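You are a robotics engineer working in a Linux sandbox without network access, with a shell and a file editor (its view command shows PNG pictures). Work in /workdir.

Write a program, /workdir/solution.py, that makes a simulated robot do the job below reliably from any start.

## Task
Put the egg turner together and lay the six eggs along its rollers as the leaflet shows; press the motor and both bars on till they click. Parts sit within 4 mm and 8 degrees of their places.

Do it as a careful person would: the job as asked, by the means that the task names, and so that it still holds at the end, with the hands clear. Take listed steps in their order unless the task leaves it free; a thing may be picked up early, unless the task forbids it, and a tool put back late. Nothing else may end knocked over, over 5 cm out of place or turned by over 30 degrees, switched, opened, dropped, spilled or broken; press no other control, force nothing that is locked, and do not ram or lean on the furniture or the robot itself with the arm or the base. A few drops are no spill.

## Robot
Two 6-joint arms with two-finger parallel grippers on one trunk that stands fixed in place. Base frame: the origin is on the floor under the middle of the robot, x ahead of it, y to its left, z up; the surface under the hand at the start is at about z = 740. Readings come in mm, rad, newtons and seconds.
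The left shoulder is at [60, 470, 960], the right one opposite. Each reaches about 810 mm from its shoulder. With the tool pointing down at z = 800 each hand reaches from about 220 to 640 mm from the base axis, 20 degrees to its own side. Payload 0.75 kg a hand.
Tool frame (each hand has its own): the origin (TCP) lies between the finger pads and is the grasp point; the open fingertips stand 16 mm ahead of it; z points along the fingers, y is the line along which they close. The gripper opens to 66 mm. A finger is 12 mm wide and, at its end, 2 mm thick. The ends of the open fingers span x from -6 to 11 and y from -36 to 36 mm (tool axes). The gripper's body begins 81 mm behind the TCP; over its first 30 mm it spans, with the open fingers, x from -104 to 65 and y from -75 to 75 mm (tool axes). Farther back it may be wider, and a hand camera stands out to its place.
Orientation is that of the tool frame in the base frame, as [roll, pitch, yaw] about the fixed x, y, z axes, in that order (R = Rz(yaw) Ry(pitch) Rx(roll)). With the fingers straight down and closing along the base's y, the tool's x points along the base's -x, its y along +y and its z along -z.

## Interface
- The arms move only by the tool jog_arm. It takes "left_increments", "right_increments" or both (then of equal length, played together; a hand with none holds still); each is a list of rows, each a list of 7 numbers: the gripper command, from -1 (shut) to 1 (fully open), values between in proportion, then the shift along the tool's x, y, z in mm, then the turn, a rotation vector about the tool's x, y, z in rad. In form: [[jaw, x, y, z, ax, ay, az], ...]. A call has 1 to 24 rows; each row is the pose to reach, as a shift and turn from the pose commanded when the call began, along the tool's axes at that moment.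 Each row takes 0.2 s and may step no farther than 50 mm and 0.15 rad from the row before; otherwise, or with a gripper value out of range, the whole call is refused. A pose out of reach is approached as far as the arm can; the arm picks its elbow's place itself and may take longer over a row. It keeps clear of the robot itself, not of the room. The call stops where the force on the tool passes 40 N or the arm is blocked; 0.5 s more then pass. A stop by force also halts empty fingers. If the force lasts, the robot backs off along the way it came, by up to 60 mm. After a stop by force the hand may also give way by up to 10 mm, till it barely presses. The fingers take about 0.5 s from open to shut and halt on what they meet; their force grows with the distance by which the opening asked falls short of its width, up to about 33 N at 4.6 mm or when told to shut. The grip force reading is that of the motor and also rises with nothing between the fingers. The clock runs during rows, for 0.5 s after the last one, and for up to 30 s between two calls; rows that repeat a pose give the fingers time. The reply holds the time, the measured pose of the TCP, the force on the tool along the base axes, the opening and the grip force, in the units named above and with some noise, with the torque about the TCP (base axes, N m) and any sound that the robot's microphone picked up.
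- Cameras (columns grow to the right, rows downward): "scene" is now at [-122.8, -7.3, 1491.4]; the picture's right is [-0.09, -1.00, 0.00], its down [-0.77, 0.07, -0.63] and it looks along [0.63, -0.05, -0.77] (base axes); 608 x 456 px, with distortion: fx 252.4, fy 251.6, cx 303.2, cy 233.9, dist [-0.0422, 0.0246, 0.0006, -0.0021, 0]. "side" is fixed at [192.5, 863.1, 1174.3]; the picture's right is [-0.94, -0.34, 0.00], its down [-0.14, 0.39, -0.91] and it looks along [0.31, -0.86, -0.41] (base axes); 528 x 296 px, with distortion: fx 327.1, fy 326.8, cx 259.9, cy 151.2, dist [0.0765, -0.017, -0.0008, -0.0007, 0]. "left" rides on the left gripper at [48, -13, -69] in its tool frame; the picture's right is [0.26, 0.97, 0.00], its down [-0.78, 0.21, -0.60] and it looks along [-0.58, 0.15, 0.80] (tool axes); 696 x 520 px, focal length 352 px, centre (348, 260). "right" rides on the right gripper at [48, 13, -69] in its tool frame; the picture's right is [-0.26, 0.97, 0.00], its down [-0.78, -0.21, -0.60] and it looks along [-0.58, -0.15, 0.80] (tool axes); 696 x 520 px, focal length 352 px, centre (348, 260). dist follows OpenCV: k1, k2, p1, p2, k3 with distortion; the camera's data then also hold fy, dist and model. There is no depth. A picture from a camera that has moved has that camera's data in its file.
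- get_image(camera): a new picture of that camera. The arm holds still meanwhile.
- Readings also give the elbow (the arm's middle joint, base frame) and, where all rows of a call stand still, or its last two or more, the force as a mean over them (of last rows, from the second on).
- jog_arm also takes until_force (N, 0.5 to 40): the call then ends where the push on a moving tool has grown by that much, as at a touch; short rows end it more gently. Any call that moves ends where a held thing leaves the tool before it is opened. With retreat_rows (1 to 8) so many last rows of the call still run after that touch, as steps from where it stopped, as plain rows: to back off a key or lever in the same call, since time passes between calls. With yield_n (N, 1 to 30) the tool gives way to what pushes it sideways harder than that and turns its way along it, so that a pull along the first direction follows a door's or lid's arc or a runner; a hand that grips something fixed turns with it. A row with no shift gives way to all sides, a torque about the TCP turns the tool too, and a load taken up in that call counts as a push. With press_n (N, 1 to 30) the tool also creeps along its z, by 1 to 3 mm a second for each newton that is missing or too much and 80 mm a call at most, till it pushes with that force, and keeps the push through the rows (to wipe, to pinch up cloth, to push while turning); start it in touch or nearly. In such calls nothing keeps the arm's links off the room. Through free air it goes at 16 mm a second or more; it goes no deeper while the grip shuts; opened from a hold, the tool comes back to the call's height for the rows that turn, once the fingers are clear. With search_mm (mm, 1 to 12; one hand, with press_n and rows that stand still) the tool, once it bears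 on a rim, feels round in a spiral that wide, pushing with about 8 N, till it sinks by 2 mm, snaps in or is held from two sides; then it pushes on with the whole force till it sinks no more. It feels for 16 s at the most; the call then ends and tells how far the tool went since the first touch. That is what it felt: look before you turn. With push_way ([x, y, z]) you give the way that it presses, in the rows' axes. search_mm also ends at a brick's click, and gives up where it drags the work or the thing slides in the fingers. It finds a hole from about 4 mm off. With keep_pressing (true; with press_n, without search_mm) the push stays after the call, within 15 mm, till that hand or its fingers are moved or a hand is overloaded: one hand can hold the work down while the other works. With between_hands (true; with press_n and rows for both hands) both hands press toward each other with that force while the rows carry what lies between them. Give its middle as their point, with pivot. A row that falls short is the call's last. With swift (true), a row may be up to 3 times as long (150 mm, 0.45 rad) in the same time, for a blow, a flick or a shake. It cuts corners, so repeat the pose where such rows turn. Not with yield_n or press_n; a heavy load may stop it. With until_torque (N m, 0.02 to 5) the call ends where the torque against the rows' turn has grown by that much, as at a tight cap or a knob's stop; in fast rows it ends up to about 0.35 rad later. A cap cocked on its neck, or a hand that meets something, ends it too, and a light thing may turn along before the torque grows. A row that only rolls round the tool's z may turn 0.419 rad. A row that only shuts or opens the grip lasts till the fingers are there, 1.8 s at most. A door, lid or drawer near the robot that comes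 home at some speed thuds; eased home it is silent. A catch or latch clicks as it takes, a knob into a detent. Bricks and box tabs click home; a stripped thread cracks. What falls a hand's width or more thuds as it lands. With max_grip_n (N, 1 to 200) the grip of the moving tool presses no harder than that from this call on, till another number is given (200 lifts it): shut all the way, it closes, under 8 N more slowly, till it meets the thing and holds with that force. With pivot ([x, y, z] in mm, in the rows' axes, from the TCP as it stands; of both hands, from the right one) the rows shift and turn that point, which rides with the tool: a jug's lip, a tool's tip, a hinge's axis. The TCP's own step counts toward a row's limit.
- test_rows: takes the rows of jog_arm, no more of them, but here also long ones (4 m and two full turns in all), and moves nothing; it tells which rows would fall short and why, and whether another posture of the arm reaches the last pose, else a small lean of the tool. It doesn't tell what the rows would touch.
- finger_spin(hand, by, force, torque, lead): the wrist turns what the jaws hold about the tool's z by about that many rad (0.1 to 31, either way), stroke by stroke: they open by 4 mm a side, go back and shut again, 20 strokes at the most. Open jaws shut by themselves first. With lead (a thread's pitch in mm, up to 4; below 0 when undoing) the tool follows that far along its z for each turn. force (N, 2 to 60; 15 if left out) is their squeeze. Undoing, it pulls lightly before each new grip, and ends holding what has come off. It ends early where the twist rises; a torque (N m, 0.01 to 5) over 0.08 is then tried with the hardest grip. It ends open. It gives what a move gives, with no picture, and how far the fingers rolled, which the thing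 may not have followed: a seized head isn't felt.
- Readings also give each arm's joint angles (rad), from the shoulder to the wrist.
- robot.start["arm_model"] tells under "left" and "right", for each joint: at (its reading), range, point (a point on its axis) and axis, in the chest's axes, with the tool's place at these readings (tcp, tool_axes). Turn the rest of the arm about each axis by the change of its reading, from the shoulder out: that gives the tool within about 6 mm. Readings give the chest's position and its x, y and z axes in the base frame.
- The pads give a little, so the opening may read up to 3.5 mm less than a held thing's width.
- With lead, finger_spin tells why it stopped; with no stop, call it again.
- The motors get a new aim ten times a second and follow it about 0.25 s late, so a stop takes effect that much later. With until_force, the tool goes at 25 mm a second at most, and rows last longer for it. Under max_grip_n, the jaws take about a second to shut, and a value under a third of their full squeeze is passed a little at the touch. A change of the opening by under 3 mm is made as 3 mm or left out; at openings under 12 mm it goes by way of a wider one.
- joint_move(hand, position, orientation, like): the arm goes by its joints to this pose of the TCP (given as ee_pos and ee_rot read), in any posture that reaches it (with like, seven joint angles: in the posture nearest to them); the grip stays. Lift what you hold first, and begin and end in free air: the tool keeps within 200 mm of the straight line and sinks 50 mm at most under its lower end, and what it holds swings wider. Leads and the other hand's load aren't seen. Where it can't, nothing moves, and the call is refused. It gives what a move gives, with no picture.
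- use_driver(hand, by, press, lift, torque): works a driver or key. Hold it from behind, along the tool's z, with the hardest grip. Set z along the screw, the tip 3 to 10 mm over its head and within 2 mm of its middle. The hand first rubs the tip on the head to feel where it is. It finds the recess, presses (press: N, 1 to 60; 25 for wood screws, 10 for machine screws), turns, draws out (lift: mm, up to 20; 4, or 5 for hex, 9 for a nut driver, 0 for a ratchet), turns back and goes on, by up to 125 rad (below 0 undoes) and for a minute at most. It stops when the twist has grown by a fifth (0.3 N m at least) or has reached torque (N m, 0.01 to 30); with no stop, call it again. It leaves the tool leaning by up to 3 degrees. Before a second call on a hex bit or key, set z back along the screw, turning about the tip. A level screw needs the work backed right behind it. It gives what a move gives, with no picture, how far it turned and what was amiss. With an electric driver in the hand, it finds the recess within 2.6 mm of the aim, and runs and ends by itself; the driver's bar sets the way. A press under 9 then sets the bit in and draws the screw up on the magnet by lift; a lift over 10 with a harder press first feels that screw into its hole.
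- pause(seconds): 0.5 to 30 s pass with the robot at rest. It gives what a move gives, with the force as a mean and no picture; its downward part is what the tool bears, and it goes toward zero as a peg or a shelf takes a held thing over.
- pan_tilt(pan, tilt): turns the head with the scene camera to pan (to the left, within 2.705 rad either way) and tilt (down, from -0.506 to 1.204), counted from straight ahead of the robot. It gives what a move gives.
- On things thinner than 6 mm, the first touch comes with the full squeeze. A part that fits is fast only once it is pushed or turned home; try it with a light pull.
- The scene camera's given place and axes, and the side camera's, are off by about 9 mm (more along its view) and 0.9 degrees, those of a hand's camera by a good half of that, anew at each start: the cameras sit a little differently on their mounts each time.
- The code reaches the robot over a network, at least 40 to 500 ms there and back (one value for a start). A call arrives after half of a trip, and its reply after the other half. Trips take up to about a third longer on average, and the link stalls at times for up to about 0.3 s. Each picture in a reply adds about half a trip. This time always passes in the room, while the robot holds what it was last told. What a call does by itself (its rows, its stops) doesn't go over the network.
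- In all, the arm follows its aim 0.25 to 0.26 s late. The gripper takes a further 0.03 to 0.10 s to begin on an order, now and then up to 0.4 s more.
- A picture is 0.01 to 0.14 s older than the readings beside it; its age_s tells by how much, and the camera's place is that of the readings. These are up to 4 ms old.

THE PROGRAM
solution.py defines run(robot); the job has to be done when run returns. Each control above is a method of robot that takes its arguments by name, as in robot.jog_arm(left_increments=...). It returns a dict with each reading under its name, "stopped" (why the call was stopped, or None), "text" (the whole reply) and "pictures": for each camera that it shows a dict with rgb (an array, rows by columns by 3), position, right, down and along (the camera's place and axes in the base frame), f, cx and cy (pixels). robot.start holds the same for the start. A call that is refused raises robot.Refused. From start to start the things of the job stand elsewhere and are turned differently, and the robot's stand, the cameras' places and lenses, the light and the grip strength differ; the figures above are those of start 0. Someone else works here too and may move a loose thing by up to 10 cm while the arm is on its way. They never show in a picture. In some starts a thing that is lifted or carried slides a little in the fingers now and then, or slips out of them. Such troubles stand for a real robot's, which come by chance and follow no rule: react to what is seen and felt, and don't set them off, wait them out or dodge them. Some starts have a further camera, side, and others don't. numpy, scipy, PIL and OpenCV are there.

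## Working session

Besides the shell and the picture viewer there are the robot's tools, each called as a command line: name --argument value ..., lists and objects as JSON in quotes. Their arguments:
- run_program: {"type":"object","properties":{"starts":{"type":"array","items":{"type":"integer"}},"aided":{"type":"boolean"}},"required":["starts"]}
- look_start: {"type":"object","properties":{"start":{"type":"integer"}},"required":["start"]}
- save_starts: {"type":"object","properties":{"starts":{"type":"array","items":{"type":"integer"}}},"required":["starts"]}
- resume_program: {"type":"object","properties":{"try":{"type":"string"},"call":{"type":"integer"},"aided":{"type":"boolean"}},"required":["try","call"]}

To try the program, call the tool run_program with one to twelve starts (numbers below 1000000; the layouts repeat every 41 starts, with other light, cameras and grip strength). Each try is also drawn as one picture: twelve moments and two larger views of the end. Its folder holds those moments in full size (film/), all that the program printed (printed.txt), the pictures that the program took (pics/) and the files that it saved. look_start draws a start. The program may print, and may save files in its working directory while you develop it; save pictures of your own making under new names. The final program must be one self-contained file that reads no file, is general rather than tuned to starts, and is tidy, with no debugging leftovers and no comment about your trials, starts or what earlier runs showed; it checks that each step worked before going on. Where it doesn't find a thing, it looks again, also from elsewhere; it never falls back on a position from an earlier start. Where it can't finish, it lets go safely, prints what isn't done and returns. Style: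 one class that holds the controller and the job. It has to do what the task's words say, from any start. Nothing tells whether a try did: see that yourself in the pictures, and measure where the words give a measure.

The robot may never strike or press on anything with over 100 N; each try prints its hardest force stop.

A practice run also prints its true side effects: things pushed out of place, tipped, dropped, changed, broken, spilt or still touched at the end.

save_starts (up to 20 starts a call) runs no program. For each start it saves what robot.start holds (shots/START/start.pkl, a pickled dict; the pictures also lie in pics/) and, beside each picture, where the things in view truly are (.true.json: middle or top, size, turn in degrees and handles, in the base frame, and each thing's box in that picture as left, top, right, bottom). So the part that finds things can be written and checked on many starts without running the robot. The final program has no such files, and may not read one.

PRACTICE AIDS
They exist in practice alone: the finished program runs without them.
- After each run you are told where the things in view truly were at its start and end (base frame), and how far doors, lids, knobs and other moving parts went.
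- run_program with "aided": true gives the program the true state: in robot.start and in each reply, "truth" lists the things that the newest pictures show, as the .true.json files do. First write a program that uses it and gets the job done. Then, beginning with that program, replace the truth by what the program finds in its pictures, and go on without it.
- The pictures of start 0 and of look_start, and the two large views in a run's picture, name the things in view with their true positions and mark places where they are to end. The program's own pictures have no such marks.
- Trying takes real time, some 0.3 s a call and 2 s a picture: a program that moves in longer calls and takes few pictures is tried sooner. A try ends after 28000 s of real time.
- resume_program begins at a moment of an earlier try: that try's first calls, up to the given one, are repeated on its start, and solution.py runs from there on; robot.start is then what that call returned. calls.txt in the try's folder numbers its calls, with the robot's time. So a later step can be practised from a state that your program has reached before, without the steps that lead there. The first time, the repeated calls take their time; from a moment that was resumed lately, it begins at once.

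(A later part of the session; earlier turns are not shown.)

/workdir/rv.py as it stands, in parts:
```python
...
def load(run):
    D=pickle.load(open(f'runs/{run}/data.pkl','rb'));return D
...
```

```bash
cd /workdir && cat src/d_models.py src/e_colour.py src/f_kinds.py
```

```text
# ---------------------------------------------------------------- the gripper

MOUNT = {"left": pose((49.5, -12.7, -69.9), spin((-0.5442, -0.4188, 1.2636))),
         "right": pose((48.3, 13.2, -69.9), spin((-0.4484, -0.5826, 1.7584)))}
FULL_OPENING = 66.0
PAD = np.array([3.5, 0, 16])


def stroke(start, end, count):
    start, end = np.array(start, float), np.array(end, float)
    return np.array([(start + (end - start) * (i + 0.5) / count, unit(end - start)) for i in range(count)])


@lru_cache(maxsize=None)
def fingers(opening):
    """Both wedge-shaped fingers; only the lines that show well in the hand's camera are kept."""
    pieces, marks = [], []
    for side in (-1, 1):
        points = np.array([(-1.5, 0, 15.24), (8.52, 0, 15.48), (-1.5, 1.55, 15.24), (8.52, 1.55, 15.48),
                           (-20.88, 5.37, -39.24), (18.88, 5.56, -38.28), (-20.88, 26, -39.24), (18.88, 26, -38.28),
                           (2.22, 1.76, -2.22), (-10.88, 5.37, -39.0), (9.26, 5.56, -38.51)])
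        points = (points + Y * opening / 2) * [1, side, 1]
        marks += [stroke(points[a], points[b], count)
                  for a, b, count in ((0, 1, 20), (1, 3, 3), (0, 4, 40), (1, 5, 40), (3, 7, 40), (8, 9, 24), (8, 10, 24))]
        root = [(x, side * (opening / 2 + y), z) for x, z in ((-21, -38), (19, -38), (-30, -81), (32, -50), (36, -81))
                for y in (5, 36)]
        pieces += [convex(points[:8]), convex(root)]
    for piece in pieces:
        piece.edges = piece.edges[:0]
    return shape(*pieces, marks=marks)


def wire(corners, step):
    """Points along the lines between every two of some corners."""
    corners = np.array(corners, float)
    return np.concatenate([np.linspace(a, b, int(np.linalg.norm(b - a) / step) + 2)
                           for k, a in enumerate(corners) for b in corners[:k]])


def finger_points():
    """Points on the finger on the +y side when shut: close together on its end, farther apart on the rest."""
    def ring(back):
        return [(3.5 + side * (5 + 0.28 * back), y, 16 - back) for side in (-1, 0, 1) for y in (0.1 * back, 1.6 + 0.45 * back)]

    end = [point for back in (0, 2, 4.5, 7.5, 11, 15, 19, 24, 29) for point in ring(back)]
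    end += [(x, y, 16) for x in (1, 6) for y in (0, 1.6)]
    rest = [point for back in range(35, 72, 7) for point in ring(back)]
    return np.array(end), np.r_[rest, [(x, 28, z) for x in (-26, -13, 0, 13, 26) for z in (-56, -66)]]


FINGER_END, FINGER_REST = finger_points()
BODY = np.concatenate([*(wire([(x, -75, z), (x, 75, z)], 11) for x in (-24, 22) for z in (-74, -105)),
                       *(wire([(-24, y, z), (22, y, z)], 12) for y in (-75, 75) for z in (-74, -90, -105)),
                       *(wire([(x, -28, z), (x, 28, z)], 12) for x, z in ((44, -64), (65, -74), (62, -92), (-60, -105),
                                                                       (-92, -93), (-106, -105), (-106, -135))),
                       circle(upright(0, 0), -160, 48, 25)[:, 0]])


# ---------------------------------------------------------------- the parts, each in its own axes

FLOOR, AXLE_HEIGHT, WALL_HEIGHT, GEAR_LINE = 8.0, 28.0, 36.0, 58.4
SLOTS = -70.0 + 28 * np.arange(7)
MOTOR_SLOT = -98.0
TUBE = (95.2, 74.2)
FAR_PEGS = ((GEAR_LINE, -122.2, 44.3), (GEAR_LINE, 122.2, 44.3))
NEAR_PEGS = ((-104.3, -91.2, 36.5), (-104.3, 119.2, 36.5))


def wall(x, ends, slots):
    cuts = [ends[0], *(y + side for y in slots for side in (-4.45, 4.45)), ends[1]]
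    xs = (x - 3.08, x + 3.08)
    return [box(xs, ends, (FLOOR, 24)), *(box(xs, cuts[k:k + 2], (24, WALL_HEIGHT)) for k in range(0, len(cuts), 2))]


def build_frame():
    pieces = [box((-115.2, 115), (-132.1, 132.1), (0, FLOOR)), *wall(-103.25, (-91, 119), SLOTS[::2]),
              *wall(GEAR_LINE - 10, (-115.2, 115.2), SLOTS), *wall(GEAR_LINE + 10, (-115.2, 115.2), [MOTOR_SLOT, *SLOTS])]
    for x, y, z in FAR_PEGS + NEAR_PEGS:
        pieces += [box((x - 7.85, x + 7.85), (y - 7, y + 7), (FLOOR, z)),
                   lathe([(0, 3.8), (9.8, 3.8), (11.3, 2.3)], upright(x, y, z))]
    pieces.append(lathe([(FLOOR, 10), (34, 10)], upright(*TUBE), rims=[(34, 6.2), (32.1, 4.3)]))
    pieces += [box(xs, ys, (FLOOR, 13.6)) for xs, ys in (((71.5, 113.6), (-124.3, -120.5)), ((71.5, 113.6), (-75.5, -71.7)),
                                                        ((109.8, 113.6), (-124.3, -71.7)))]
    return shape(*pieces)


def build_holders():
    """The roller rack, the gear rack, the egg board and the thermometer's stand, which are screwed down as a set."""
    pieces = [box((-124.7, 67.9), (175.2, 375.4), (0, FLOOR)), box((102.2, 142.6), (185.8, 366.2), (0, FLOOR)),
              box((-35, 113), (-372.4, -168.4), (0, FLOOR)), box((-137, -85), (-346.2, -294.2), (0, FLOOR)),
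              lathe([(FLOOR, 10.9), (34, 10.9)], upright(-111, -320.2), rims=[(34, 4.9)])]
    for x in (-110.6, 41, 61.1):
        pieces += wall(x, (179.1, 371.5), 203.3 + 48 * np.arange(4))
    for x in (112.4, 132.4):
        pieces += wall(x, (200, 352), (218, 276, 334))
    pieces += [box((x - 20, x + 20), (y - 2.5, y + 2.5), (FLOOR, 12.5)) for x in (0, 78) for y in -353.3 + 33.15 * np.arange(6)]
    return shape(*pieces)


def rod(start, end, radius, **options):
    return lathe([(start, radius), (end, radius)], **options)


def build_roller():
    flanges = (-73.6, -8.05, 57.6)
    feet = [(x + side * 1.5, 14.4) for x in flanges for side in (-1, 1)][1:-1]
    return shape(rod(-90, -75.1, 3.97), rod(59.1, 90.3, 3.97), rod(-73.6, 57.6, 14.1, smooth=True, rims=feet),
                 rod(70.6, 81.6, 15), *(rod(x - 1.48, x + 1.48, 18) for x in flanges))


def build_motor():
    body = convex([(x * (17 - cut), y * (22 - cut), z) for x in (-1, 1) for y in (-1, 1) for cut, z in ((0, 0), (0, 40), (2, 42))])
    label = [(-9.1, -15.1, 42), (9.1, -15.1, 42), (9.1, 15.1, 42), (-9.1, 15.1, 42)]
    shaft = pose((0, 0, 20))
    return shape(body, rod(-39.4, -28.7, 14.8, at=shaft), rod(-28.7, -17, 2.9, at=shaft, smooth=True),
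                 marks=[stroke(label[k - 1], label[k], 14) for k in range(4)])


def build_bar(half_width, pegs):
    holes = (pegs[1][1] - pegs[0][1]) / 2
    half_length = holes + (10 if half_width > 10 else 8)
    return shape(box((-half_width, half_width), (-half_length, half_length), (0, 14.6)),
                 marks=[circle(upright(0, side * holes), 14.6, 4.1) for side in (-1, 1)])


def build_thermometer():
    return shape(rod(-25, 0, 3.9), lathe([(0, 20), (10.5, 20), (12, 18.5)], rims=[(0, 20), (12, 18.3)], smooth=True),
                 marks=[circle(np.eye(4), 12, 1.3)])


def build_egg():
    """The pointed end lies toward +x."""
    angles = np.linspace(0.06, np.pi - 0.06, 21)
    x = -np.cos(angles)
    return shape(lathe(np.c_[26.5 * x, 19.85 * np.sin(angles) * (1 - 0.16 * x + 0.04 * x * x)], smooth=True))


FRAME, HOLDERS = build_frame(), build_holders()


# ---------------------------------------------------------------- colour maps (0 to 1)

def ramp(value, low, high):
    return np.clip((value - low) / (high - low), 0, 1)


PLAIN_COLOURS = {
    "finger": lambda r, g, b: np.exp(-(np.maximum(r, np.maximum(g, b)) / 58) ** 2),
    "yellow": lambda r, g, b: ramp(1 - b / g, 0.45, 0.6) * ramp(g / r, 0.55, 0.65) * ramp(r / g, 0.8, 0.9),
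    "red": lambda r, g, b: ramp(r / g, 1.8, 2.4) * ramp(b / g, 0.55, 0.68),
    "green": lambda r, g, b: ramp(g / r, 1.1, 1.25) * ramp(g / b, 1.0, 1.1),
    "blue": lambda r, g, b: ramp(b / r, 1.2, 1.45) * ramp(b / g, 1.05, 1.2),
}
# These go by the logarithms of brightness, red over green and blue over green, each compared with the table's.
BROWN = np.array([4.3, 0.32, -0.36], np.float32)
TABLE_COLOURS = {
    "white": lambda light, red, blue: ramp(blue - red, 0.28, 0.45) * ramp(blue - red, 0.9, 0.75) * ramp(light, 0, 0.45),
    "black": lambda light, red, blue: ramp(blue - red, 0.2, 0.4) * ramp(blue - red, 0.9, 0.75),
    "shell": lambda light, red, blue: ramp(red - blue, 0.04, 0.17) * ramp(red, 0.45, 0.3) * ramp(red, -0.04, 0.04)
    * ramp(light, -0.1, 0.25),
    "wood": lambda light, red, blue: ramp(light, 0.2, 0.5) * ramp(blue, 0.14, 0.04) * ramp(blue, -0.55, -0.35)
    * ramp(red, 0.04, -0.04) * ramp(red, -0.4, -0.25),
}


def channels(view):
    return cv2.split(cv2.GaussianBlur(view.rgb.astype(np.float32), (0, 0), 0.8) + 4)


def shades(view):
    red, green, blue = channels(view)
    return np.log(np.dstack([green, red / green, blue / green]))


def table_colour(view):
    """The shades of the bare table: the darker part of all that is brown, seen steeply and in front of the robot."""
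    spots = np.mgrid[4:SIZE[0]:8, 4:SIZE[1]:8].reshape(2, -1).T
    ground = on_plane(view, spots, TABLE)
    found = shades(view)[spots[:, 1], spots[:, 0]]
    found = found[(view.blocked[spots[:, 1], spots[:, 0]] == 0) & (np.abs(ground[:, 0] - 480) < 240)
                  & (unit(view.camera[:3, 3] - ground)[:, 2] > 0.55)
                  & (np.abs(found[:, 1] - 0.33) < 0.17) & (np.abs(found[:, 2] + 0.36) < 0.2)]
    if len(found) < 30:
        return view.table
    return np.median(found[found[:, 0] <= np.percentile(found[:, 0], 30) + 0.4], 0)


def colour_map(view, name):
    if name not in view.maps:
        view.maps[name] = (PLAIN_COLOURS[name](*channels(view)) if name in PLAIN_COLOURS
                           else TABLE_COLOURS[name](*cv2.split(shades(view) - view.table)))
    return view.maps[name]


def tint(view, name):
    """The slopes of a colour's map."""
    if (name, "slopes") not in view.maps:
        view.maps[name, "slopes"] = slopes(colour_map(view, name) * 100, 1.2)
    return view.maps[name, "slopes"]


def blobs(view, name, least):
    """Pixel lists of the patches of a colour, largest first."""
    mask = ((colour_map(view, name) > 0.5) & (view.blocked == 0)).astype(np.uint8)
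    count, labels, stats, _ = cv2.connectedComponentsWithStats(mask)
    order = [k for k in np.argsort(-stats[:, 4]) if k and stats[k, 4] >= least]
    return [np.argwhere(labels == k)[:, ::-1].astype(float) for k in order]


def on_plane(view, spots, height):
    rays = np.concatenate([(spots - CENTRE) / FOCAL, np.ones_like(spots[..., :1])], -1) @ view.camera[:3, :3].T
    return view.camera[:3, 3] + rays * (height - view.camera[2, 3]) / np.minimum(rays[..., 2:], -0.05)


# ---------------------------------------------------------------- the kinds of part and how to take them

def pitched(degrees):
    return spin(Y * np.radians(degrees))


def grips(point, closing, leans, depth, width, cost=0.0, lean_cost=0.0, pointing=-Z):
    """Grasps whose fingertips reach depth beyond point, leaning about the closing line, with the camera either side."""
    found = []
    for lean, side in product(leans, (-1, 1)):
        ahead, across = spin(closing * np.radians(lean)) @ pointing, side * closing
        axes = np.c_[np.cross(across, ahead), across, ahead]
        found.append(Record(at=pose(point + ahead * depth - axes @ PAD, axes), width=width,
                            cost=cost + lean_cost * (lean / 30) ** 2))
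    return found


def kind(name, model, colour, seats, grasps, rests, engage, most_drop, **options):
    """Rests are the poses in which a part lies on the table. It meets its seat from engage mm above it."""
    defaults = dict(round=False, flip=None, force=200, clicks=False, least_drop=0.5, leeway=4, lean=0.02, stable=1,
                    yaw_step=30, middle=np.zeros(3), body=model)
    own = Record(name=name, model=model, colour=colour, seats=seats, grasps=grasps, rests=rests, engage=engage,
                 most_drop=most_drop, **{**defaults, **options})
    rolls = [pose(axes=spin(X * roll)) for roll in np.radians(np.arange(0, 360, 7.5) if own.round else [0])]
    own.turns = np.array(rolls + ([own.flip @ roll for roll in rolls] if own.flip is not None else []))
    own.skin = np.concatenate([points[::len(points) // 90 + 1] for points in (
        outline(own.body, Y * 1e4)[0], outline(own.body, Z * 1e4)[0], own.body.corners)])
    return own


HALF_TURN = pose(axes=spin(Z * np.pi))
IDLER = kind(
    "idler gear", shape(rod(-13, 13, 4), rod(-5.5, 5.5, 15.25)), "red", body=shape(rod(-13, 13, 4), rod(-5.5, 5.5, 13.4)),
    seats=[pose((GEAR_LINE, y, AXLE_HEIGHT)) for y in SLOTS[1::2]],
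    grasps=grips(np.zeros(3), X, [0], -6, 11) + grips(np.zeros(3), X, [0], -9, 11, 0.8)
    + grips(np.zeros(3), Y, range(-50, 51, 10), 2.5, 27, 0.8, 0.1),
    rests=[pose(Z * 13.4), pose(Z * 12.4, pitched(49))], engage=23, most_drop=13, round=True, flip=HALF_TURN, yaw_step=20,
    lean=0.12)
ROLLER = kind(
    "roller", build_roller(), "white",
    seats=[pose((GEAR_LINE - 76.1, y, AXLE_HEIGHT)) for y in SLOTS[::2]],
    grasps=[grasp for x, leans in ((10, [0]), (-26, [0]), (18, [-15, 15]), (-34, [-15, 15]), (25, [-30, 30]),
                                   (-41, [-30, 30]), (38, [0]), (-54, [0]))
            for grasp in grips(X * x, Y, leans, 5, 28, (x / 45) ** 2, 0.3)],
    rests=[pose(Z * 18), pose(Z * AXLE_HEIGHT)], engage=24, most_drop=8, round=True, yaw_step=5, lean=0.06)
MOTOR = kind(
    "motor", build_motor(), "black",
    seats=[pose((91.8, MOTOR_SLOT, FLOOR))],
    grasps=[grasp for lean in (-50, -45, *range(-40, 41, 10), 45, 50)
            for grasp in grips(np.array([lean / 8, 0, 29 + abs(lean) / 8]), Y, [lean], 4, 44, 0, 0.2)
            + grips(np.array([0, -lean / 5, 35 + abs(lean) / 25]), X, [lean], 2, 34, 0.8, 0.2)],
    rests=[pose()], engage=29, most_drop=2, clicks=True, yaw_step=20, middle=Z * 25)
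GEAR_BAR, FRONT_BAR = (kind(
    name, build_bar(half_width, pegs), colour,
    seats=[pose(np.mean(pegs, 0))],
    grasps=[grasp for y in (0, -20, 20, -40, 40, -56, 56) for lean in range(-40, 41, 10)
            for grasp in grips(np.array([0, y, 4.5 + abs(lean) / 12]), X, [lean], 0, 2 * half_width, (y / 35) ** 2, 0.2)],
    rests=[pose()], engage=12, most_drop=2, flip=HALF_TURN, clicks=True, yaw_step=4, middle=Z * 10)
    for name, half_width, pegs, colour in (("wide bar", 15, FAR_PEGS, "green"), ("narrow bar", 8.1, NEAR_PEGS, "blue")))
THERMOMETER = kind(
    "thermometer", build_thermometer(), "white",
    seats=[upright(*TUBE, 34)],
    grasps=grips(X * 6, Y, range(0, 181, 10), 3.5, 40, pointing=-X),
    rests=[upright(0, 0, 25), pose(Z * 20), pose(Z * 12, pitched(90)), pose(Z * 16.8, pitched(-33))], stable=2,
    engage=26, most_drop=14, round=True, middle=X * 6, leeway=10, lean=0.1)
EGG = kind(
    "egg", build_egg(), "shell",
    seats=[pose((x, y, 47)) for x in (7.3, -58.4) for y in SLOTS[1::2]],
    grasps=grips(X * -3, Y, range(-50, 51, 10), 4, 40, 0, 0.3) + grips(X * -3, Y, range(-50, 51, 10), 2.2, 40, 1, 0.3),
    rests=[pose(Z * 19.8)], engage=14, most_drop=3.5, round=True, force=9, least_drop=1)
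KINDS = (IDLER, ROLLER, MOTOR, GEAR_BAR, FRONT_BAR, THERMOMETER, EGG)
FRAME_KIND = kind("frame", FRAME, "yellow", [], [], [pose()], 0, 0, yaw_step=5, middle=Z * FLOOR)
HOLDERS_KIND = kind("holders", HOLDERS, "wood", [], [], [pose()], 0, 0, yaw_step=360, middle=Z * FLOOR)


def upturned(own, at):
    """Of the poses that a round part shows alike, the one whose z is nearest to up."""
    return pose(at[:3, 3], along(at[:3, 0], Z if abs(at[2, 0]) < 0.95 else -X)) if own.round else at


def misfit(own, at, goal):
    """The step from a part's pose to the nearest pose that looks like the goal."""
    steps = [offset(at, end) for end in ([goal] if own.flip is None else [goal, goal @ own.flip])]
    if own.round:
        ways = [goal[:3, 0]] if own.flip is None else [goal[:3, 0], -goal[:3, 0]]
        steps = [np.r_[steps[0][:3], unit(np.cross(at[:3, 0], way)) * np.arccos(np.clip(at[:3, 0] @ way, -1, 1))] for way in ways]
    return min(steps, key=lambda step: np.linalg.norm(step[3:]))


def seat_of(own, at, frame):
    """The number of the seat in which a part lies, if any. One that clicks may still stand proud of it."""
    size = np.linalg.norm(own.skin, axis=1).max()
    for k, seat in enumerate(own.seats):
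        step = misfit(own, at, frame @ seat)
        if (np.linalg.norm(step[:2]) < 3.2 and -(7 if own.clicks else 4) < step[2] < 4
                and np.linalg.norm(step[3:]) < min(0.12, (6 if own.clicks else 4) / size)):
            return k
    return None
```

```bash
cd /workdir && cat src/g_ground.py src/h_plan.py; cat devhook.py; cat lg.sh; cat build.py
```

```text
# ---------------------------------------------------------------- the table seen from above

CORNER, EXTENT = np.array([120.0, -950.0]), (800, 1900)
CELL = 2.0
CELLS = np.mgrid[:EXTENT[0]:CELL, :EXTENT[1]:CELL].transpose(1, 2, 0) + CORNER


def footprint(model, at, size=CELLS.shape[:2], corner=CORNER):
    mask = np.zeros(size, np.uint8)
    for hull in model.hulls:
        polygon = cv2.convexHull(((apply(at, hull)[:, :2] - corner) / CELL)[:, ::-1].astype(np.float32))
        cv2.fillConvexPoly(mask, np.round(polygon * 8).astype(np.int32), 1, shift=3)
    return mask


def disc(radius):
    return cv2.getStructuringElement(cv2.MORPH_ELLIPSE if radius < 12 else cv2.MORPH_RECT, (2 * radius + 1,) * 2)


def mosaic(views, colour, height):
    """How much each place on a level plane shows a colour, in the views that look down on it most steeply."""
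    places = np.dstack([CELLS, np.full(CELLS.shape[:2], height)]).astype(np.float32)
    total, weights = 0, 0.004
    for view in views:
        ahead = apply(inverse(view.camera).astype(np.float32), places)
        spots = pixels(ahead)
        steep = (view.camera[2, 3] - height) / np.linalg.norm(ahead, axis=2)
        weight = (sample(view.blocked, spots) == 0) * steep ** 8
        total, weights = total + weight * sample(colour_map(view, colour), spots), weights + weight
    return (total / weights).astype(np.float32)


def tall_things(views, beyond):
    """The height of what stands at the back of the table: the leaning leaflet and the basket."""
    heights = np.zeros(CELLS.shape[:2], np.float32)
    for colour, blur, slope, top in (("white", 1, 1.9, 330), ("wood", 3, 100, 135)):
        mask = ((cv2.GaussianBlur(mosaic(views, colour, TABLE), (0, 0), blur) > 0.5 / blur ** 0.7)
                & (CELLS[..., 0] > beyond)).astype(np.uint8)
        closed = cv2.morphologyEx(mask, cv2.MORPH_CLOSE, disc(2))
        outlines = cv2.findContours(closed, cv2.RETR_EXTERNAL, cv2.CHAIN_APPROX_SIMPLE)[0]
        solid = cv2.morphologyEx(cv2.drawContours(mask * 0, outlines, -1, 1, -1), cv2.MORPH_OPEN, disc(11))
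        for outer in cv2.findContours(solid, cv2.RETR_EXTERNAL, cv2.CHAIN_APPROX_SIMPLE)[0]:
            if cv2.contourArea(outer) > 2500:
                body = cv2.fillConvexPoly(mask * 0, cv2.convexHull(outer), 1)
                heights = np.maximum(heights, np.minimum(body.cumsum(0) * CELL * slope, top) * body.any(0))
    return heights.astype(np.float32)


def top_of(model, at):
    """The upper side of a shape on a millimetre grid: (slices, heights) for each of its pieces."""
    back = inverse(at)
    for hull, faces in zip(model.hulls, model.solids.faces):
        corners = apply(at, hull)[:, :2] - CORNER
        low, high = np.maximum(corners.min(0).astype(int), 0), np.minimum(corners.max(0).astype(int) + 2, EXTENT)
        if (high > low).all():
            faces = faces[faces[:, 3] > -999] @ back
            places = np.mgrid[low[0]:high[0], low[1]:high[1]].transpose(1, 2, 0) + CORNER
            rises = np.where(np.abs(faces[:, 2]) < 1e-4, 1e-4, faces[:, 2])
            levels = -(places @ faces[:, :2].T + faces[:, 3] - 0.05) / rises
            top, bottom = levels[..., rises > 0].min(2), levels[..., rises < 0].max(2)
            yield np.s_[low[0]:high[0], low[1]:high[1]], np.where(top >= bottom, top, 0)


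class Ground:
    """The height of everything on the table; what is above it can be reached and left straight up."""

    def __init__(self, tall, things):
        heights = cv2.resize(tall, EXTENT[::-1], interpolation=cv2.INTER_NEAREST) + np.float32(TABLE)
        for thing in things:
            if thing.drawn is None or thing.drawn[0] is not thing.at:
                thing.drawn = thing.at, list(top_of(thing.kind.model, thing.at))
            for cells, top in thing.drawn[1]:
                heights[cells] = np.maximum(heights[cells], top)
        self.maps = {0: heights}

    def under(self, places, margin):
        if margin not in self.maps:
            self.maps[margin] = cv2.dilate(self.maps[0], disc(margin))
        cells = np.clip((places[..., :2] - CORNER + 0.5).astype(int), 0, np.array(EXTENT) - 1)
        return self.maps[margin][cells[..., 0], cells[..., 1]]

    def lift(self, poses, points, margin):
        """How far each pose must rise for its points to pass over all that is within margin of them."""
        places = points @ poses[:, :3, :3].transpose(0, 2, 1) + poses[:, None, :3, 3]
        return (self.under(places, margin) - places[..., 2]).max(1)


# ---------------------------------------------------------------- finding things

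def thing_of(own, at):
    return Record(kind=own, at=at, drawn=None, seat=None, pressed=False, tried=np.zeros(len(own.grasps)))


def best_views(views, own, at, most=3):
    """The views that show the most of a thing, and the most steeply."""
    points = apply(at, own.model.corners[::max(1, len(own.model.corners) // 60)])

    def worth(view):
        ahead = apply(inverse(view.camera), points)
        free = (sample(view.blocked, pixels(ahead)) == 0) & (ahead[:, 2] > 10)
        return free.mean() ** 2 * unit(view.camera[:3, 3] - at[:3, 3])[2] ** 3

    ranked = sorted(((worth(view), k) for k, view in enumerate(views)), reverse=True)
    return [views[k] for value, k in ranked if value > 0.25 * ranked[0][0] and views[k].hand == views[ranked[0][1]].hand][:most]


def near(things, own, at):
    """The shapes and poses of the things that may hide parts of this one."""
    size = np.linalg.norm(own.model.corners, axis=1).max()
    return [(other.kind.model, other.at) for other in things
            if distance(other.kind.model.solids, apply(inverse(other.at), at[None, :3, 3]), size + 30)[0] < size + 25]


def merit(own, result):
    """A fit's score, less what it loses for sinking into the table or for showing too little."""
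    sunk = TABLE - 6 - apply(result.at, own.model.corners)[:, 2].min()
    return result.score * min(1, result.count / 20) - max(sunk, 0) / 25


def identify(own, guesses, views, others):
    """Fit a part from each of several guessed poses, and keep the best."""
    loose = (8, 8, 5, 0.02, 0.04, 0.3)
    scale = min(350 / np.linalg.norm(views[0].camera[:3, 3] - guesses[0][:3, 3]), 2.5)
    results = []
    for guess in guesses:
        axes = along(guess[:3, 0] * [1, 1, 0] + 1e-6 * X)
        rough = fit(own.model, guess, views[:1], loose, (int(9 * scale), int(4 * scale)), others, own.colour, axes)
        results.append((fit(own.model, rough.at, views[:1], loose, (4, 3), others, axes=axes, prior=guess), guess, axes))
    results.sort(key=lambda entry: -merit(own, entry[0]))
    loose = (10, 10, 7, 0.03, 0.06, 0.4)
    finer = []
    for result, guess, axes in results[:4]:
        finer.append(fit(own.model, result.at, views, loose, (6, 3, 3), others, axes=axes, prior=guess))
        finer[-1].score = (merit(own, finer[-1]) + merit(own, result)) / 2
    return max(finer, key=lambda result: result.score)


def refit(own, at, views, others, slack, turns, axes=np.eye(3)):
    """Fit a thing that lies within about slack mm, and turns rad about the axes, of a pose."""
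    away = np.linalg.norm(views[-1].camera[:3, 3] - apply(at, own.middle))
    reach = int(np.clip(1.5 * np.max(slack) * FOCAL / away, 6, 30))
    loose = (*np.broadcast_to(slack, 3), *turns)
    rough = fit(own.model, at, views[-1:], loose, (reach, reach // 2), others, own.colour, axes)
    tries = ((at, (reach, reach // 2 + 1, 4, 3)), (at, (5, 3, 3)), (rough.at, (6, 3, 3)))
    return max((fit(own.model, start, views, loose, reaches, others, axes=axes, prior=at) for start, reaches in tries),
               key=lambda result: result.score)


def refit_part(own, at, views, others, slack):
    level = along(at[:3, 0] * [1, 1, 0] + 1e-6 * X)
    standing = abs(at[2, 0]) > 0.95
    return refit(own, at, views, others, slack, (own.lean if standing else 0.01, own.lean, 0.15), level)


def settled(own, at):
    """The pose with the tilt of the most alike of the ways in which a part rests."""
    rest = min(own.rests, key=lambda rest: abs(np.arcsin(rest[2, 0]) - np.arcsin(np.clip(at[2, 0], -1, 1))))
    return pose(at[:3, 3], along(at[:3, 0] * [1, 1, 0] + 1e-6 * X) @ rest[:3, :3])


def true_axis(own, at, views, others):
    """One picture does not tell how an egg is pitched, but each gives a plane that holds its axis."""
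    planes = 0.003 * (np.eye(3) - np.outer(at[:3, 0], at[:3, 0]))
    for view in views:
        seen = refit(own, at, [view], others, 4, (0.01, 0.2, 0.2), upturned(own, at)[:3, :3])
        if seen.score > 0.7 and seen.count > 25:
            normal = unit(np.cross(seen.at[:3, 3] - view.camera[:3, 3], seen.at[:3, 0]))
            planes = planes + np.outer(normal, normal)
    axis = np.linalg.eigh(planes)[1][:, 0]
    return pose(at[:3, 3], along(axis * np.sign(axis @ at[:3, 0])))


def lying(own):
    """All the ways in which a part may lie, with its middle over the origin."""
    yaws = np.radians(np.arange(0, 360, own.yaw_step))
    poses = [pose(axes=spin(Z * yaw)) @ rest for rest in own.rests
             for yaw in (yaws[:1] if own.round and abs(rest[2, 0]) > 0.99 else
                         yaws[yaws < np.pi] if own.flip is not None and abs(rest[2, 0]) < 0.01 else yaws)]
    return [shifted(at, apply(at, own.middle) * [-1, -1, 0] + Z * TABLE) for at in poses]


def search(own, wanted, views, things, allowed):
    """Find up to wanted parts of a kind: by their outline in the mosaic of their colour, then by their edges."""
    poses = lying(own)
    heights = [apply(at, own.middle)[2] for at in poses]
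    mosaics = {height: mosaic(views, own.colour, height + 3) for height in set(np.round(heights))}
    half = int(np.linalg.norm(own.model.corners, axis=1).max() / CELL) + 8
    taken = sum((footprint(thing.kind.model, thing.at) for thing in things if thing.kind.seats), 1 - allowed) > 0
    scores = []
    for at, height in zip(poses, np.round(heights)):
        inside = footprint(own.model, at, (2 * half + 1,) * 2, -half * CELL)
        ring = cv2.dilate(inside, disc(5)) - cv2.dilate(inside, disc(1))
        score = cv2.filter2D(mosaics[height] * ~taken, -1, inside / inside.sum() - 0.7 * ring / ring.sum())
        scores.append(np.clip(score * 250, 0, 255).astype(np.uint8))
    scores = np.array(scores)
    peaks, found = scores.max(0) * allowed, []
    for _ in range(wanted + 5):
        row, column = np.unravel_index(peaks.argmax(), peaks.shape)
        if len(found) == wanted or peaks[row, column] < 50:
            break
        low = np.maximum([row - 5, column - 5], 0)
        window = scores[:, low[0]:row + 6, low[1]:column + 6]
        tops = window.max((1, 2))
        guesses = [shifted(poses[k], [*CELLS[tuple(low + np.unravel_index(window[k].argmax(), window[k].shape))], 0])
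                   for k in np.argsort(-tops.astype(int))[:8 if half > 40 else 28] if tops[k] > 0.6 * tops.max()]
        seeing = best_views(views, own, guesses[0])
        result = identify(own, guesses, seeing, near(things + found, own, guesses[0])) if seeing else None
        at = guesses[0]
        if result and result.score > 0.6:
            at = upturned(own, result.at)
            found.append(thing_of(own, at))
        peaks[cv2.dilate(footprint(own.model, at), disc(7)) > 0] = 0
    return found


# ---------------------------------------------------------------- planning moves

MOST_TILT, MOST_SIDE_TILT = np.radians([53, 38])
MARGINS = ((4, 8, 0.0), (2, 8, 0.7), (1, 4, 2.5), (0, 2, 8.0))  # beside the fingertips, beside the rest, cost
FEASIBLE = 60.0


def headroom(ground, tools, openings, close, wide):
    """How far each tool pose must rise for the gripper to clear the ground."""
    lifts = [ground.lift(tools, BODY, wide) + wide]
    for side in (-1, 1):
        moved = tools.copy()
        moved[:, :3, 3] += tools[:, :3, 1] * np.reshape(side * openings / 2, (-1, 1))
        lifts.append(ground.lift(moved, FINGER_END * [1, side, 1], close) + 0.3 * close)
        lifts.append(ground.lift(moved, FINGER_REST * [1, side, 1], wide) + wide / 2)
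    return np.max(lifts, 0)


def approaches(own, at, hand, ground, grasps, lifts=(0, 0)):
    """For each grasp the best way to have the tool at a part: cost, tool pose, opening, and lift within lifts."""
    tools = ((at @ own.turns)[:, None] @ np.array([grasp.at for grasp in grasps])).reshape(-1, 4, 4)
    widths = np.tile([grasp.width for grasp in grasps], len(own.turns))
    tilt, aside = np.arccos(np.clip(-tools[:, 2, 2], -1, 1)), np.arcsin(np.minimum(np.abs(tools[:, 2, 1]), 1))
    awkward = wobble(hand, tools) + (tilt / 0.6) ** 2 + (aside / 0.4) ** 2
    live = np.nonzero(np.isfinite(awkward) & (tilt < MOST_TILT) & (aside < MOST_SIDE_TILT))[0]
    best = np.tile([np.inf, 0, 0], (len(tools), 1))
    for close, wide, penalty in MARGINS:
        beaten = best[:, 0].reshape(len(own.turns), -1).min(0)
        live = live[awkward[live] + penalty < beaten[live % len(grasps)]]
        if len(live):
            opening = (widths[live] + 2 * close + 4) / np.cos(aside[live]) + 10 * np.tan(aside[live])
            opening = np.minimum(opening, FULL_OPENING)
            lift = np.max([headroom(ground, tools[live], gap, close, wide) for gap in (opening, widths[live])], 0)
            lift = np.maximum(lift, lifts[0])
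            cost = awkward[live] + penalty + (lift / (lifts[1] + 1)) ** 2 * (lifts[1] > 0) + 10 * np.maximum(lift - lifts[1], 0)
            better = cost < best[live, 0]
            best[live[better]] = np.c_[cost, opening, lift][better]
    chosen = best[:, 0].reshape(len(own.turns), -1).argmin(0) * len(grasps) + np.arange(len(grasps))
    return [Record(cost=best[k, 0], tool=tools[k], opening=best[k, 1], lift=best[k, 2]) for k in chosen]


def best_move(thing, goal, ground, hands=HANDS, start=None):
    """The cheapest way for one hand to take a thing and set it down at a goal."""
    own, moves = thing.kind, []
    for hand in hands:
        picks = approaches(own, thing.at if start is None else start, hand, ground, own.grasps)
        able = [k for k, pick in enumerate(picks) if pick.cost < FEASIBLE] or [0]
        places = approaches(own, goal, hand, ground, [own.grasps[k] for k in able], (own.least_drop, own.most_drop))
        moves += [Record(cost=picks[k].cost + place.cost + own.grasps[k].cost + thing.tried[k],
                         hand=hand, thing=thing, goal=goal, grasp=k, pick=picks[k], place=place) for k, place in zip(able, places)]
    return min(moves, key=lambda move: move.cost)


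def free_spots(own, ground, holders):
    """Poses in which a part can be put down in front of the frame, with room all round."""
    spots = np.array([holders @ pose((x, y, 0), spin(Z * np.radians(yaw))) @ rest for rest in own.rests[:own.stable]
                      for yaw in range(0, 1 if abs(rest[2, 0]) > 0.99 else 360 if own.flip is None else 180, 45)
                      for x in (-190, -155) for y in range(-240, 241, 60)])
    body = own.model.corners[::3]
    inside = np.array([apply(inverse(holders) @ spot, body)[:, 0].min() > -215 for spot in spots])
    return spots[inside & (ground.lift(spots, body, 8) < 4)]


def plan(own, things, frame, holders, tall):
    """The next move toward filling a kind's seats, hardest first: straight there, from a filled seat, or by a free spot."""
    mine = [thing for thing in things if thing.kind is own]
    grounds = {id(thing): Ground(tall, [other for other in things if other is not thing]) for thing in mine}
    loose = [thing for thing in mine if thing.seat is None]
    goals = [frame @ seat for k, seat in enumerate(own.seats) if all(thing.seat != k for thing in mine)]

    def cheapest(moves):
        return min(moves, key=lambda move: move.cost, default=Record(cost=np.inf))

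    options = [cheapest(best_move(thing, goal, grounds[id(thing)]) for thing in loose) for goal in goals]
    for seated in (thing for thing in mine if thing.seat is not None and max(move.cost for move in options) > 6):
        rest = [other for other in things if other is not seated]
        refill = cheapest(best_move(thing, seated.at, Ground(tall, [other for other in rest if other is not thing]))
                          for thing in loose)
        for k, goal in enumerate(goals):
            move = best_move(seated, goal, grounds[id(seated)])
            move.cost += 4 + refill.cost
            options[k] = cheapest([options[k], move])
    best = max((move for move in options if move.cost < 10), key=lambda move: move.cost, default=cheapest(options))
    for thing in loose if best.cost >= 10 else ():
        ground = grounds[id(thing)]
        for spot in free_spots(own, ground, holders):
            move = best_move(thing, spot, ground)
            if move.cost + 6 < best.cost:
                move.cost += 6 + cheapest(best_move(thing, goal, ground, start=spot) for goal in goals).cost
                best = cheapest([best, move])
    return best if best.cost < FEASIBLE else None
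# ---- dev hook
import os, pickle, time, traceback, copy
np.set_printoptions(precision=1, suppress=True, linewidth=200)
_ALL = {k.name: k for k in (*KINDS, FRAME_KIND, HOLDERS_KIND)}
_L = dict(calls=0, views=[], fits=[], t=0, log=open('log.txt', 'w'), depth=0)
def _log(*a): print('  ' * _L['depth'] + ' '.join(map(str, a)), file=_L['log'], flush=True)
class _Robot:
    def __init__(s, r): s.r = r; s.start = r.start; s.Refused = r.Refused
    def __getattr__(s, n):
        f = getattr(s.r, n)
        def g(**k):
            _L['calls'] += 1
            rep = f(**k); _L['t'] = rep.get('t', _L['t']); _L['truth'] = rep.get('truth') or _L.get('truth')
            if n != 'get_image':
                h = 'left' if 'left_increments' in k or k.get('hand') == 'left' else 'right'
                lines = [l for l in rep['text'].split('\n') if not l.startswith(('t:', 'left', 'right', 'chest', 'head', 'stop'))]
                _log('#%d' % _L['calls'], n, h[0], len(k.get(h + '_increments', ())), 'F', np.array(rep.get(h + '_mean force', rep[h + '_ft_force'])), 'w', rep[h + '_grip_width'], rep[h + '_grasp_force'], (rep['stopped'] or '')[:110], ' | '.join(lines)[:200])
            return rep
        return g
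def _things(e): return [dict(kind=t.kind.name, **{k: copy.deepcopy(v) for k, v in vars(t).items() if k not in ('kind', 'drawn')}) for t in e.things]
def _dump(e, name):
    st = {k: v for k, v in vars(e).items() if k not in ('robot', 'things', 'arms') and not callable(v)}
    pickle.dump(dict(st=st, things=_things(e), arms={h: {k: v for k, v in vars(a).items() if k != 'held'} for h, a in e.arms.items()}, calls=_L['calls']), open(name, 'wb'))
def _restore(e, name):
    d = pickle.load(open(name, 'rb')); vars(e).update(d['st']); _L['calls'] = d['calls']
    e.things = []
    for t in d['things']:
        n = thing_of(_ALL[t['kind']], t['at']); vars(n).update({k: v for k, v in t.items() if k != 'kind' and not (k == 'tried' and len(v) != len(n.tried))}); e.things.append(n)
    for h, a in d['arms'].items(): vars(e.arms[h]).update(a)
def _short(x):
    if isinstance(x, np.ndarray) and x.shape == (4, 4): return '<%s t%d>' % (x[:3, 3], np.degrees(np.arccos(np.clip(-x[2, 2], -1, 1))))
    if isinstance(x, np.ndarray): return str(x) if x.size < 8 else 'arr'
    if isinstance(x, Record):
        if hasattr(x, 'grasp'): return 'move(%s %s %s g%d c%.1f pick%.1f o%.0f place%.1f l%.1f)' % (x.hand, _short(x.thing), x.goal[:3, 3], x.grasp, x.cost, x.pick.cost, x.pick.opening, x.place.cost, x.place.lift)
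        if hasattr(x, 'kind'): return '%s%s' % (x.kind.name, x.at[:3, 3])
        if hasattr(x, 'rgb'): return 'V%d' % x.n
        if hasattr(x, 'name'): return x.name
        if hasattr(x, 'tool'): return 'way(%s c%.1f o%.0f l%.1f)' % (_short(x.tool), x.cost, x.opening, x.lift)
        return 'rec'
    if isinstance(x, (list, tuple)): return '[' + ','.join(map(_short, x)) + ']'
    return '%.2f' % x if isinstance(x, float) else str(x)
def _trace(name):
    f = getattr(EggTurner, name)
    def g(s, *a, **k):
        _log(name, *map(_short, a), '(t=%.0f)' % _L['t'] if _L['depth'] < 2 else '')
        _L['depth'] += 1
        try:
            r = f(s, *a, **k)
            if name in ('glide', 'travel'): d = offset(a[1], s.tool(a[0])); _log('miss', d[:3], d[3:] * 1000)
            elif r is not None: _log('->', _short(r))
            return r
        except Trouble as t:
            _log('!!', t); raise
        finally: _L['depth'] -= 1
    setattr(EggTurner, name, g)
for _n, _f in list(vars(EggTurner).items()):
    if callable(_f) and not isinstance(_f, staticmethod) and _n not in ('__init__', 'take_readings', 'tool', 'play', 'follow', 'ground', 'bulk', 'others', 'look', 'vantage', 'solve_arms', 'calibrate_mount', 'park', 'rise', 'set_frame', 'swing', 'go', 'parts', 'undone', 'clicked', 'check_grip', 'free_hands', 'draw_up', 'take_aim', 'forget', 'way_down', 'work', 'advance', 'resting'): _trace(_n)
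_look = EggTurner.look
def _look2(s, hand):
    v = _look(s, hand); v.n = len(_L['views']); a = s.arms[hand]
    _L['views'].append(dict(hand=hand, camera=v.camera, mount=a.mount, opening=a.opening, rgb=cv2.imencode('.png', v.rgb)[1], things=_things(s), read=v.read, call=_L['calls'], held=a.held and a.held.thing.kind.name, table=a.table, truth=_L.get('truth')))
    _log('look V%d' % v.n); return v
EggTurner.look = _look2
_refit = refit
def refit(own, at, views, others, *a, **k):
    r = _refit(own, at, views, others, *a, **k); d = offset(at, r.at)
    names = {id(x.model): n for n, x in _ALL.items()}
    _L['fits'].append(dict(kind=own.name, start=at, at=r.at, views=[v.n for v in views], score=r.score, count=r.count, args=a, others=[(names[id(m)], p) for m, p in others]))
    _log('refit F%d' % (len(_L['fits']) - 1), own.name, 'V%d' % views[-1].n, 's%.2f n%d' % (r.score, r.count), d[:3], np.degrees(d[3:])); return r
refit.__wrapped__ = _refit
_axis = true_axis
def true_axis(own, at, views, others):
    r = _axis(own, at, views, others); _log('AXIS', r[:3, 3], 'down %.0f -> %.0f' % tuple(-np.degrees(np.arcsin([at[2, 0], r[2, 0]]))), 'yaw %.0f' % np.degrees(np.arctan2(r[1, 0], r[0, 0])), _tr(own, r)); return r
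def _tr(own, at):
    key = {'egg': 'pullet', 'wide bar': 'wide', 'narrow bar': 'narrow'}.get(own.name, own.name)
    ts = [t for t in _L.get('truth') or [] if key in t['name']]
    if not ts: return ''
    t = min(ts, key=lambda t: np.linalg.norm(t['centre'] - at[:3, 3]))
    h = t['foot_top_z'][1] - t['foot_top_z'][0]; c = abs(np.cos(np.radians(t['tilt']))); s = np.sqrt(1 - c * c)
    p = np.linspace(0, min(s, .7), 300); H = 39.4 * (c + np.sqrt(np.maximum(s * s - p * p, 0))) + 53 * p
    return 'TRUE %s yaw %d tilt %d' % ([int(x) for x in t['centre']], t['yaw'], t['tilt']) + (' pitch %.0f' % np.degrees(np.arcsin(p[np.argmin(abs(H[:np.argmax(H) + 1] - h))])) if own is EGG else '')
_see = EggTurner.see_part
def _see2(s, thing, views, slack):
    r = _see(s, thing, views, slack); _log('SEEN', r, _short(thing), 'x', thing.at[:3, 0].round(2).tolist(), 'seat', thing.seat, _tr(thing.kind, thing.at)); return r
EggTurner.see_part = _see2
_plan = plan
def plan(own, things, *a):
    e = _L['e']; _dump(e, 'state%d.pkl' % _L['calls'])
    m = _plan(own, things, *a); _log('PLAN at call', _L['calls'], own.name, _short(m)); return m
def run(robot):
    e = _L['e'] = EggTurner(_Robot(robot)); t0 = time.process_time()
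    try:
        if os.path.exists('/workdir/resume.txt'):
            _restore(e, open('/workdir/resume.txt').read().strip()); e.calibrated = True
            _survey = e.survey; n = [0]
            def sv(*a, **k):
                n[0] += 1
                if n[0] > 1: return _survey(*a, **k)
            e.survey = sv; _insp = e.inspect; e.inspect = lambda: _insp() if n[0] else True
        e.work()
    except Exception:
        _log(traceback.format_exc()); print(traceback.format_exc()[-250:])
    finally:
        print('calls', _L['calls'], 'views', len(_L['views']), 't', _L['t'], 'cpu %.0f' % (time.process_time() - t0))
        pickle.dump(dict(views=_L['views'], fits=_L['fits'], things=_things(e)), open('data.pkl', 'wb'))
#!/bin/bash
# lg.sh run [from-plan-call [to-plan-call]] : compact log
f=runs/$1/log.txt
if [ -n "$2" ]; then sed -n "/PLAN at call $2 /,/PLAN at call ${3:-xx} /p" $f; else cat $f; fi | sed 's/^ *//' | awk -v Q="$Q" '
/^#/ { if ($0 ~ /(stop|heard|left the|block)/ || J) print; next}
/^set_jaws/ {J=0; if ($3=="0") J=1; next}
/^(glide|travel)/ {J=0; g=$1; next}
/^miss/ {if (Q=="") printf "%s %s; ", substr(g,1,1), $0; next}
/^(see_|-> True|look|pick |place |recognise|take_command)/ {J=0; next}
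/^!!/ {if (last==$0) next; last=$0}
/^line_up/ {if (Q!="") next}
/^lower/ {printf "lower "; next}
/^refit/ {if (Q=="2") next}
{J=0; print}' | sed 's/miss //g; s/  */ /g; s/\[ /[/g; s/^refit //' | cut -c1-${W:-230}
import glob,sys
def text(): return ''.join(open(f).read() for f in sorted(glob.glob('/workdir/src/*.py')))
open('/workdir/lib.py','w').write(text())
if len(sys.argv)>1:
    t=text()
    if sys.argv[1]=='dev': t+='\n\n'+open('/workdir/devhook.py').read()
    for f in sys.argv[2:]: t+='\n\n'+open(f).read()
    open('/workdir/solution.py','w').write(t)
```

```bash
cd /workdir && rm -f resume.txt && Q=2 ./lg.sh 024_start0 | grep -E "thermometer|AXIS|PLAN" | cut -c1-200 | head -50; python build.py dev
```

```text
PLAN at call 472 thermometer move(right thermometer[386.6 -302.2 764.1] [279.2 -60.1 766.3] g0 c7.6 pick0.0 o52 place0.0 l0.5)
SEEN True thermometer[389.7 -303. 765.1] x [-0.02, 0.01, 1.0] seat None TRUE [387, -300, 758] yaw 163 tilt 0
SEEN True thermometer[389.2 -302.7 766.3] x [0.01, 0.0, 1.0] seat None TRUE [387, -300, 758] yaw 163 tilt 0
SEEN True thermometer[279.5 -60.8 769.9] x [0.06, -0.0, 1.0] seat None TRUE [274, -60, 759] yaw 20 tilt 1
PLAN at call 498 thermometer move(left thermometer[279.5 -60.8 769.9] [567.7 69.7 773.6] g5 c1.5 pick0.3 o52 place1.2 l3.3)
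SEEN True thermometer[279.2 -62.9 771.9] x [0.07, 0.01, 1.0] seat None TRUE [274, -60, 759] yaw 20 tilt 1
SEEN True thermometer[279.9 -63.2 770.1] x [0.02, 0.02, 1.0] seat None TRUE [274, -60, 759] yaw 20 tilt 1
SEEN True thermometer[569. 68.8 779.1] x [-0.06, 0.07, 1.0] seat 0 TRUE [561, 74, 769] yaw 43 tilt 0
SEEN True thermometer[568.9 69. 774.6] x [-0.0, 0.0, 1.0] seat 0 TRUE [561, 74, 769] yaw 43 tilt 0
PLAN at call 542 egg move(right egg[532.8 -465.8 759.7] [479.5 67.3 787.5] g24 c9.1 pick1.4 o52 place6.1 l3.5)
AXIS [533.3 -465.5 760.1] down -0 -> -2 yaw 89 TRUE [533, -462, 760] yaw -1 tilt 0 pitch 0
PLAN at call 576 egg move(right egg[471.5 -207.1 768.4] [413.6 67.3 787.5] g28 c3.3 pick0.4 o52 place1.8 l3.4)
AXIS [472. -207.2 769.8] down 0 -> 2 yaw -1 TRUE [469, -204, 768] yaw -90 tilt 0 pitch 0
PLAN at call 610 egg move(right egg[524.4 -342.6 765.3] [478.9 10.1 787.3] g6 c2.6 pick0.6 o52 place1.8 l1.7)
AXIS [529.3 -340.3 767.8] down -0 -> 13 yaw -165 TRUE [527, -336, 767] yaw 108 tilt 16 pitch 12
PLAN at call 642 egg move(right egg[636.2 -292.6 760.1] [413.1 11.3 787.1] g10 c2.1 pick0.9 o57 place1.1 l3.2)
AXIS [636.9 -291.9 760.2] down -1 -> -1 yaw -101 TRUE [634, -286, 760] yaw 170 tilt 0 pitch 0
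PLAN at call 677 egg move(right egg[690.9 -374.4 758.6] [477.8 -45.7 786.8] g8 c2.0 pick1.4 o57 place0.5 l1.0)
AXIS [690.4 -373.9 760.2] down -1 -> -0 yaw 93 TRUE [689, -367, 760] yaw 3 tilt 0 pitch 0
PLAN at call 708 egg move(right egg[673.7 -177.4 759.2] [412.1 -44.8 786.7] g28 c4.7 pick3.1 o60 place0.5 l1.0)
AXIS [673.8 -177.4 759.7] down 6 -> 13 yaw 92 TRUE [670, -171, 759] yaw 152 tilt 112 pitch 13
SEEN True thermometer[569.2 68.8 774.9] x [-0.0, 0.0, 1.0] seat 0 TRUE [561, 74, 769] yaw 43 tilt 0
AXIS [412.1 -42.7 788. ] down -0 -> -0 yaw -0 TRUE [407, -42, 786] yaw -90 tilt 80 pitch 0
AXIS [477.9 -43.9 788. ] down -0 -> 0 yaw -1 TRUE [473, -42, 786] yaw -90 tilt 14 pitch 0
AXIS [412.8 12.6 787.9] down 0 -> 1 yaw -0 TRUE [407, 14, 786] yaw -90 tilt 11 pitch 0
AXIS [478.4 11.6 787.9] down -0 -> 1 yaw -1 TRUE [472, 14, 786] yaw -90 tilt 14 pitch 0
AXIS [479.6 67.4 787.9] down -0 -> 2 yaw -1 TRUE [473, 70, 786] yaw -90 tilt 10 pitch 2
AXIS [415.2 68.4 787.9] down -0 -> 1 yaw -2 TRUE [408, 70, 786] yaw -90 tilt 13 pitch 0
```

```bash
cd /workdir && cat truth.py | head -30; python - <<'E'
import json,glob
for s in (0,1,2,3,5,6,10):
    f=glob.glob(f'/workdir/shots/{s}/pics/*scene.true.json') or glob.glob(f'/workdir/shots/{s}/**/*scene*.true.json',recursive=True)
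    d=json.load(open(f[0]))
    ts=d if isinstance(d,list) else d.get('things',d)
    for t in ts:
        if 'therm' in t['name']: print(s,t)
E
```

```text
import json,glob
def truth(i):
    seen={}
    for f in sorted(glob.glob(f'/workdir/shots/{i}/pics/*.true.json')):
        for t in json.load(open(f))['things']:
            seen[(t['name'],tuple(t['centre']))]=t
    return [t for k,t in sorted(seen.items())]
0 {'name': 'dial thermometer', 'centre': [387.0, -300.0, 758.0], 'size': [40.0, 40.0, 37.0], 'yaw': 163.0, 'tilt': 0, 'foot_top_z': [740.0, 777.0], 'box': [365, 242, 377, 252]}
1 {'name': 'dial thermometer', 'centre': [384.0, -377.0, 758.0], 'size': [40.0, 40.0, 37.0], 'yaw': -51.0, 'tilt': 0, 'foot_top_z': [740.0, 777.0], 'box': [360, 167, 374, 181]}
2 {'name': 'dial thermometer', 'centre': [485.0, -336.0, 766.0], 'size': [40.0, 40.0, 37.0], 'yaw': 165.0, 'tilt': 0, 'foot_top_z': [748.0, 785.0], 'box': [414, 252, 429, 265]}
3 {'name': 'dial thermometer', 'centre': [394.0, -271.0, 758.0], 'size': [40.0, 40.0, 37.0], 'yaw': 0.0, 'tilt': 0, 'foot_top_z': [740.0, 777.0], 'box': [368, 192, 381, 204]}
5 {'name': 'dial thermometer', 'centre': [505.0, -328.0, 766.0], 'size': [40.0, 40.0, 37.0], 'yaw': -137.0, 'tilt': 0, 'foot_top_z': [748.0, 785.0], 'box': [383, 245, 394, 256]}
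6 {'name': 'dial thermometer', 'centre': [638.0, -488.0, 758.0], 'size': [40.0, 40.0, 37.0], 'yaw': -140.0, 'tilt': 0, 'foot_top_z': [740.0, 777.0], 'box': [421, 222, 431, 233]}
10 {'name': 'dial thermometer', 'centre': [273.0, -375.0, 758.0], 'size': [40.0, 40.0, 37.0], 'yaw': 12.0, 'tilt': 0, 'foot_top_z': [740.0, 777.0], 'box': [389, 247, 404, 261]}
```

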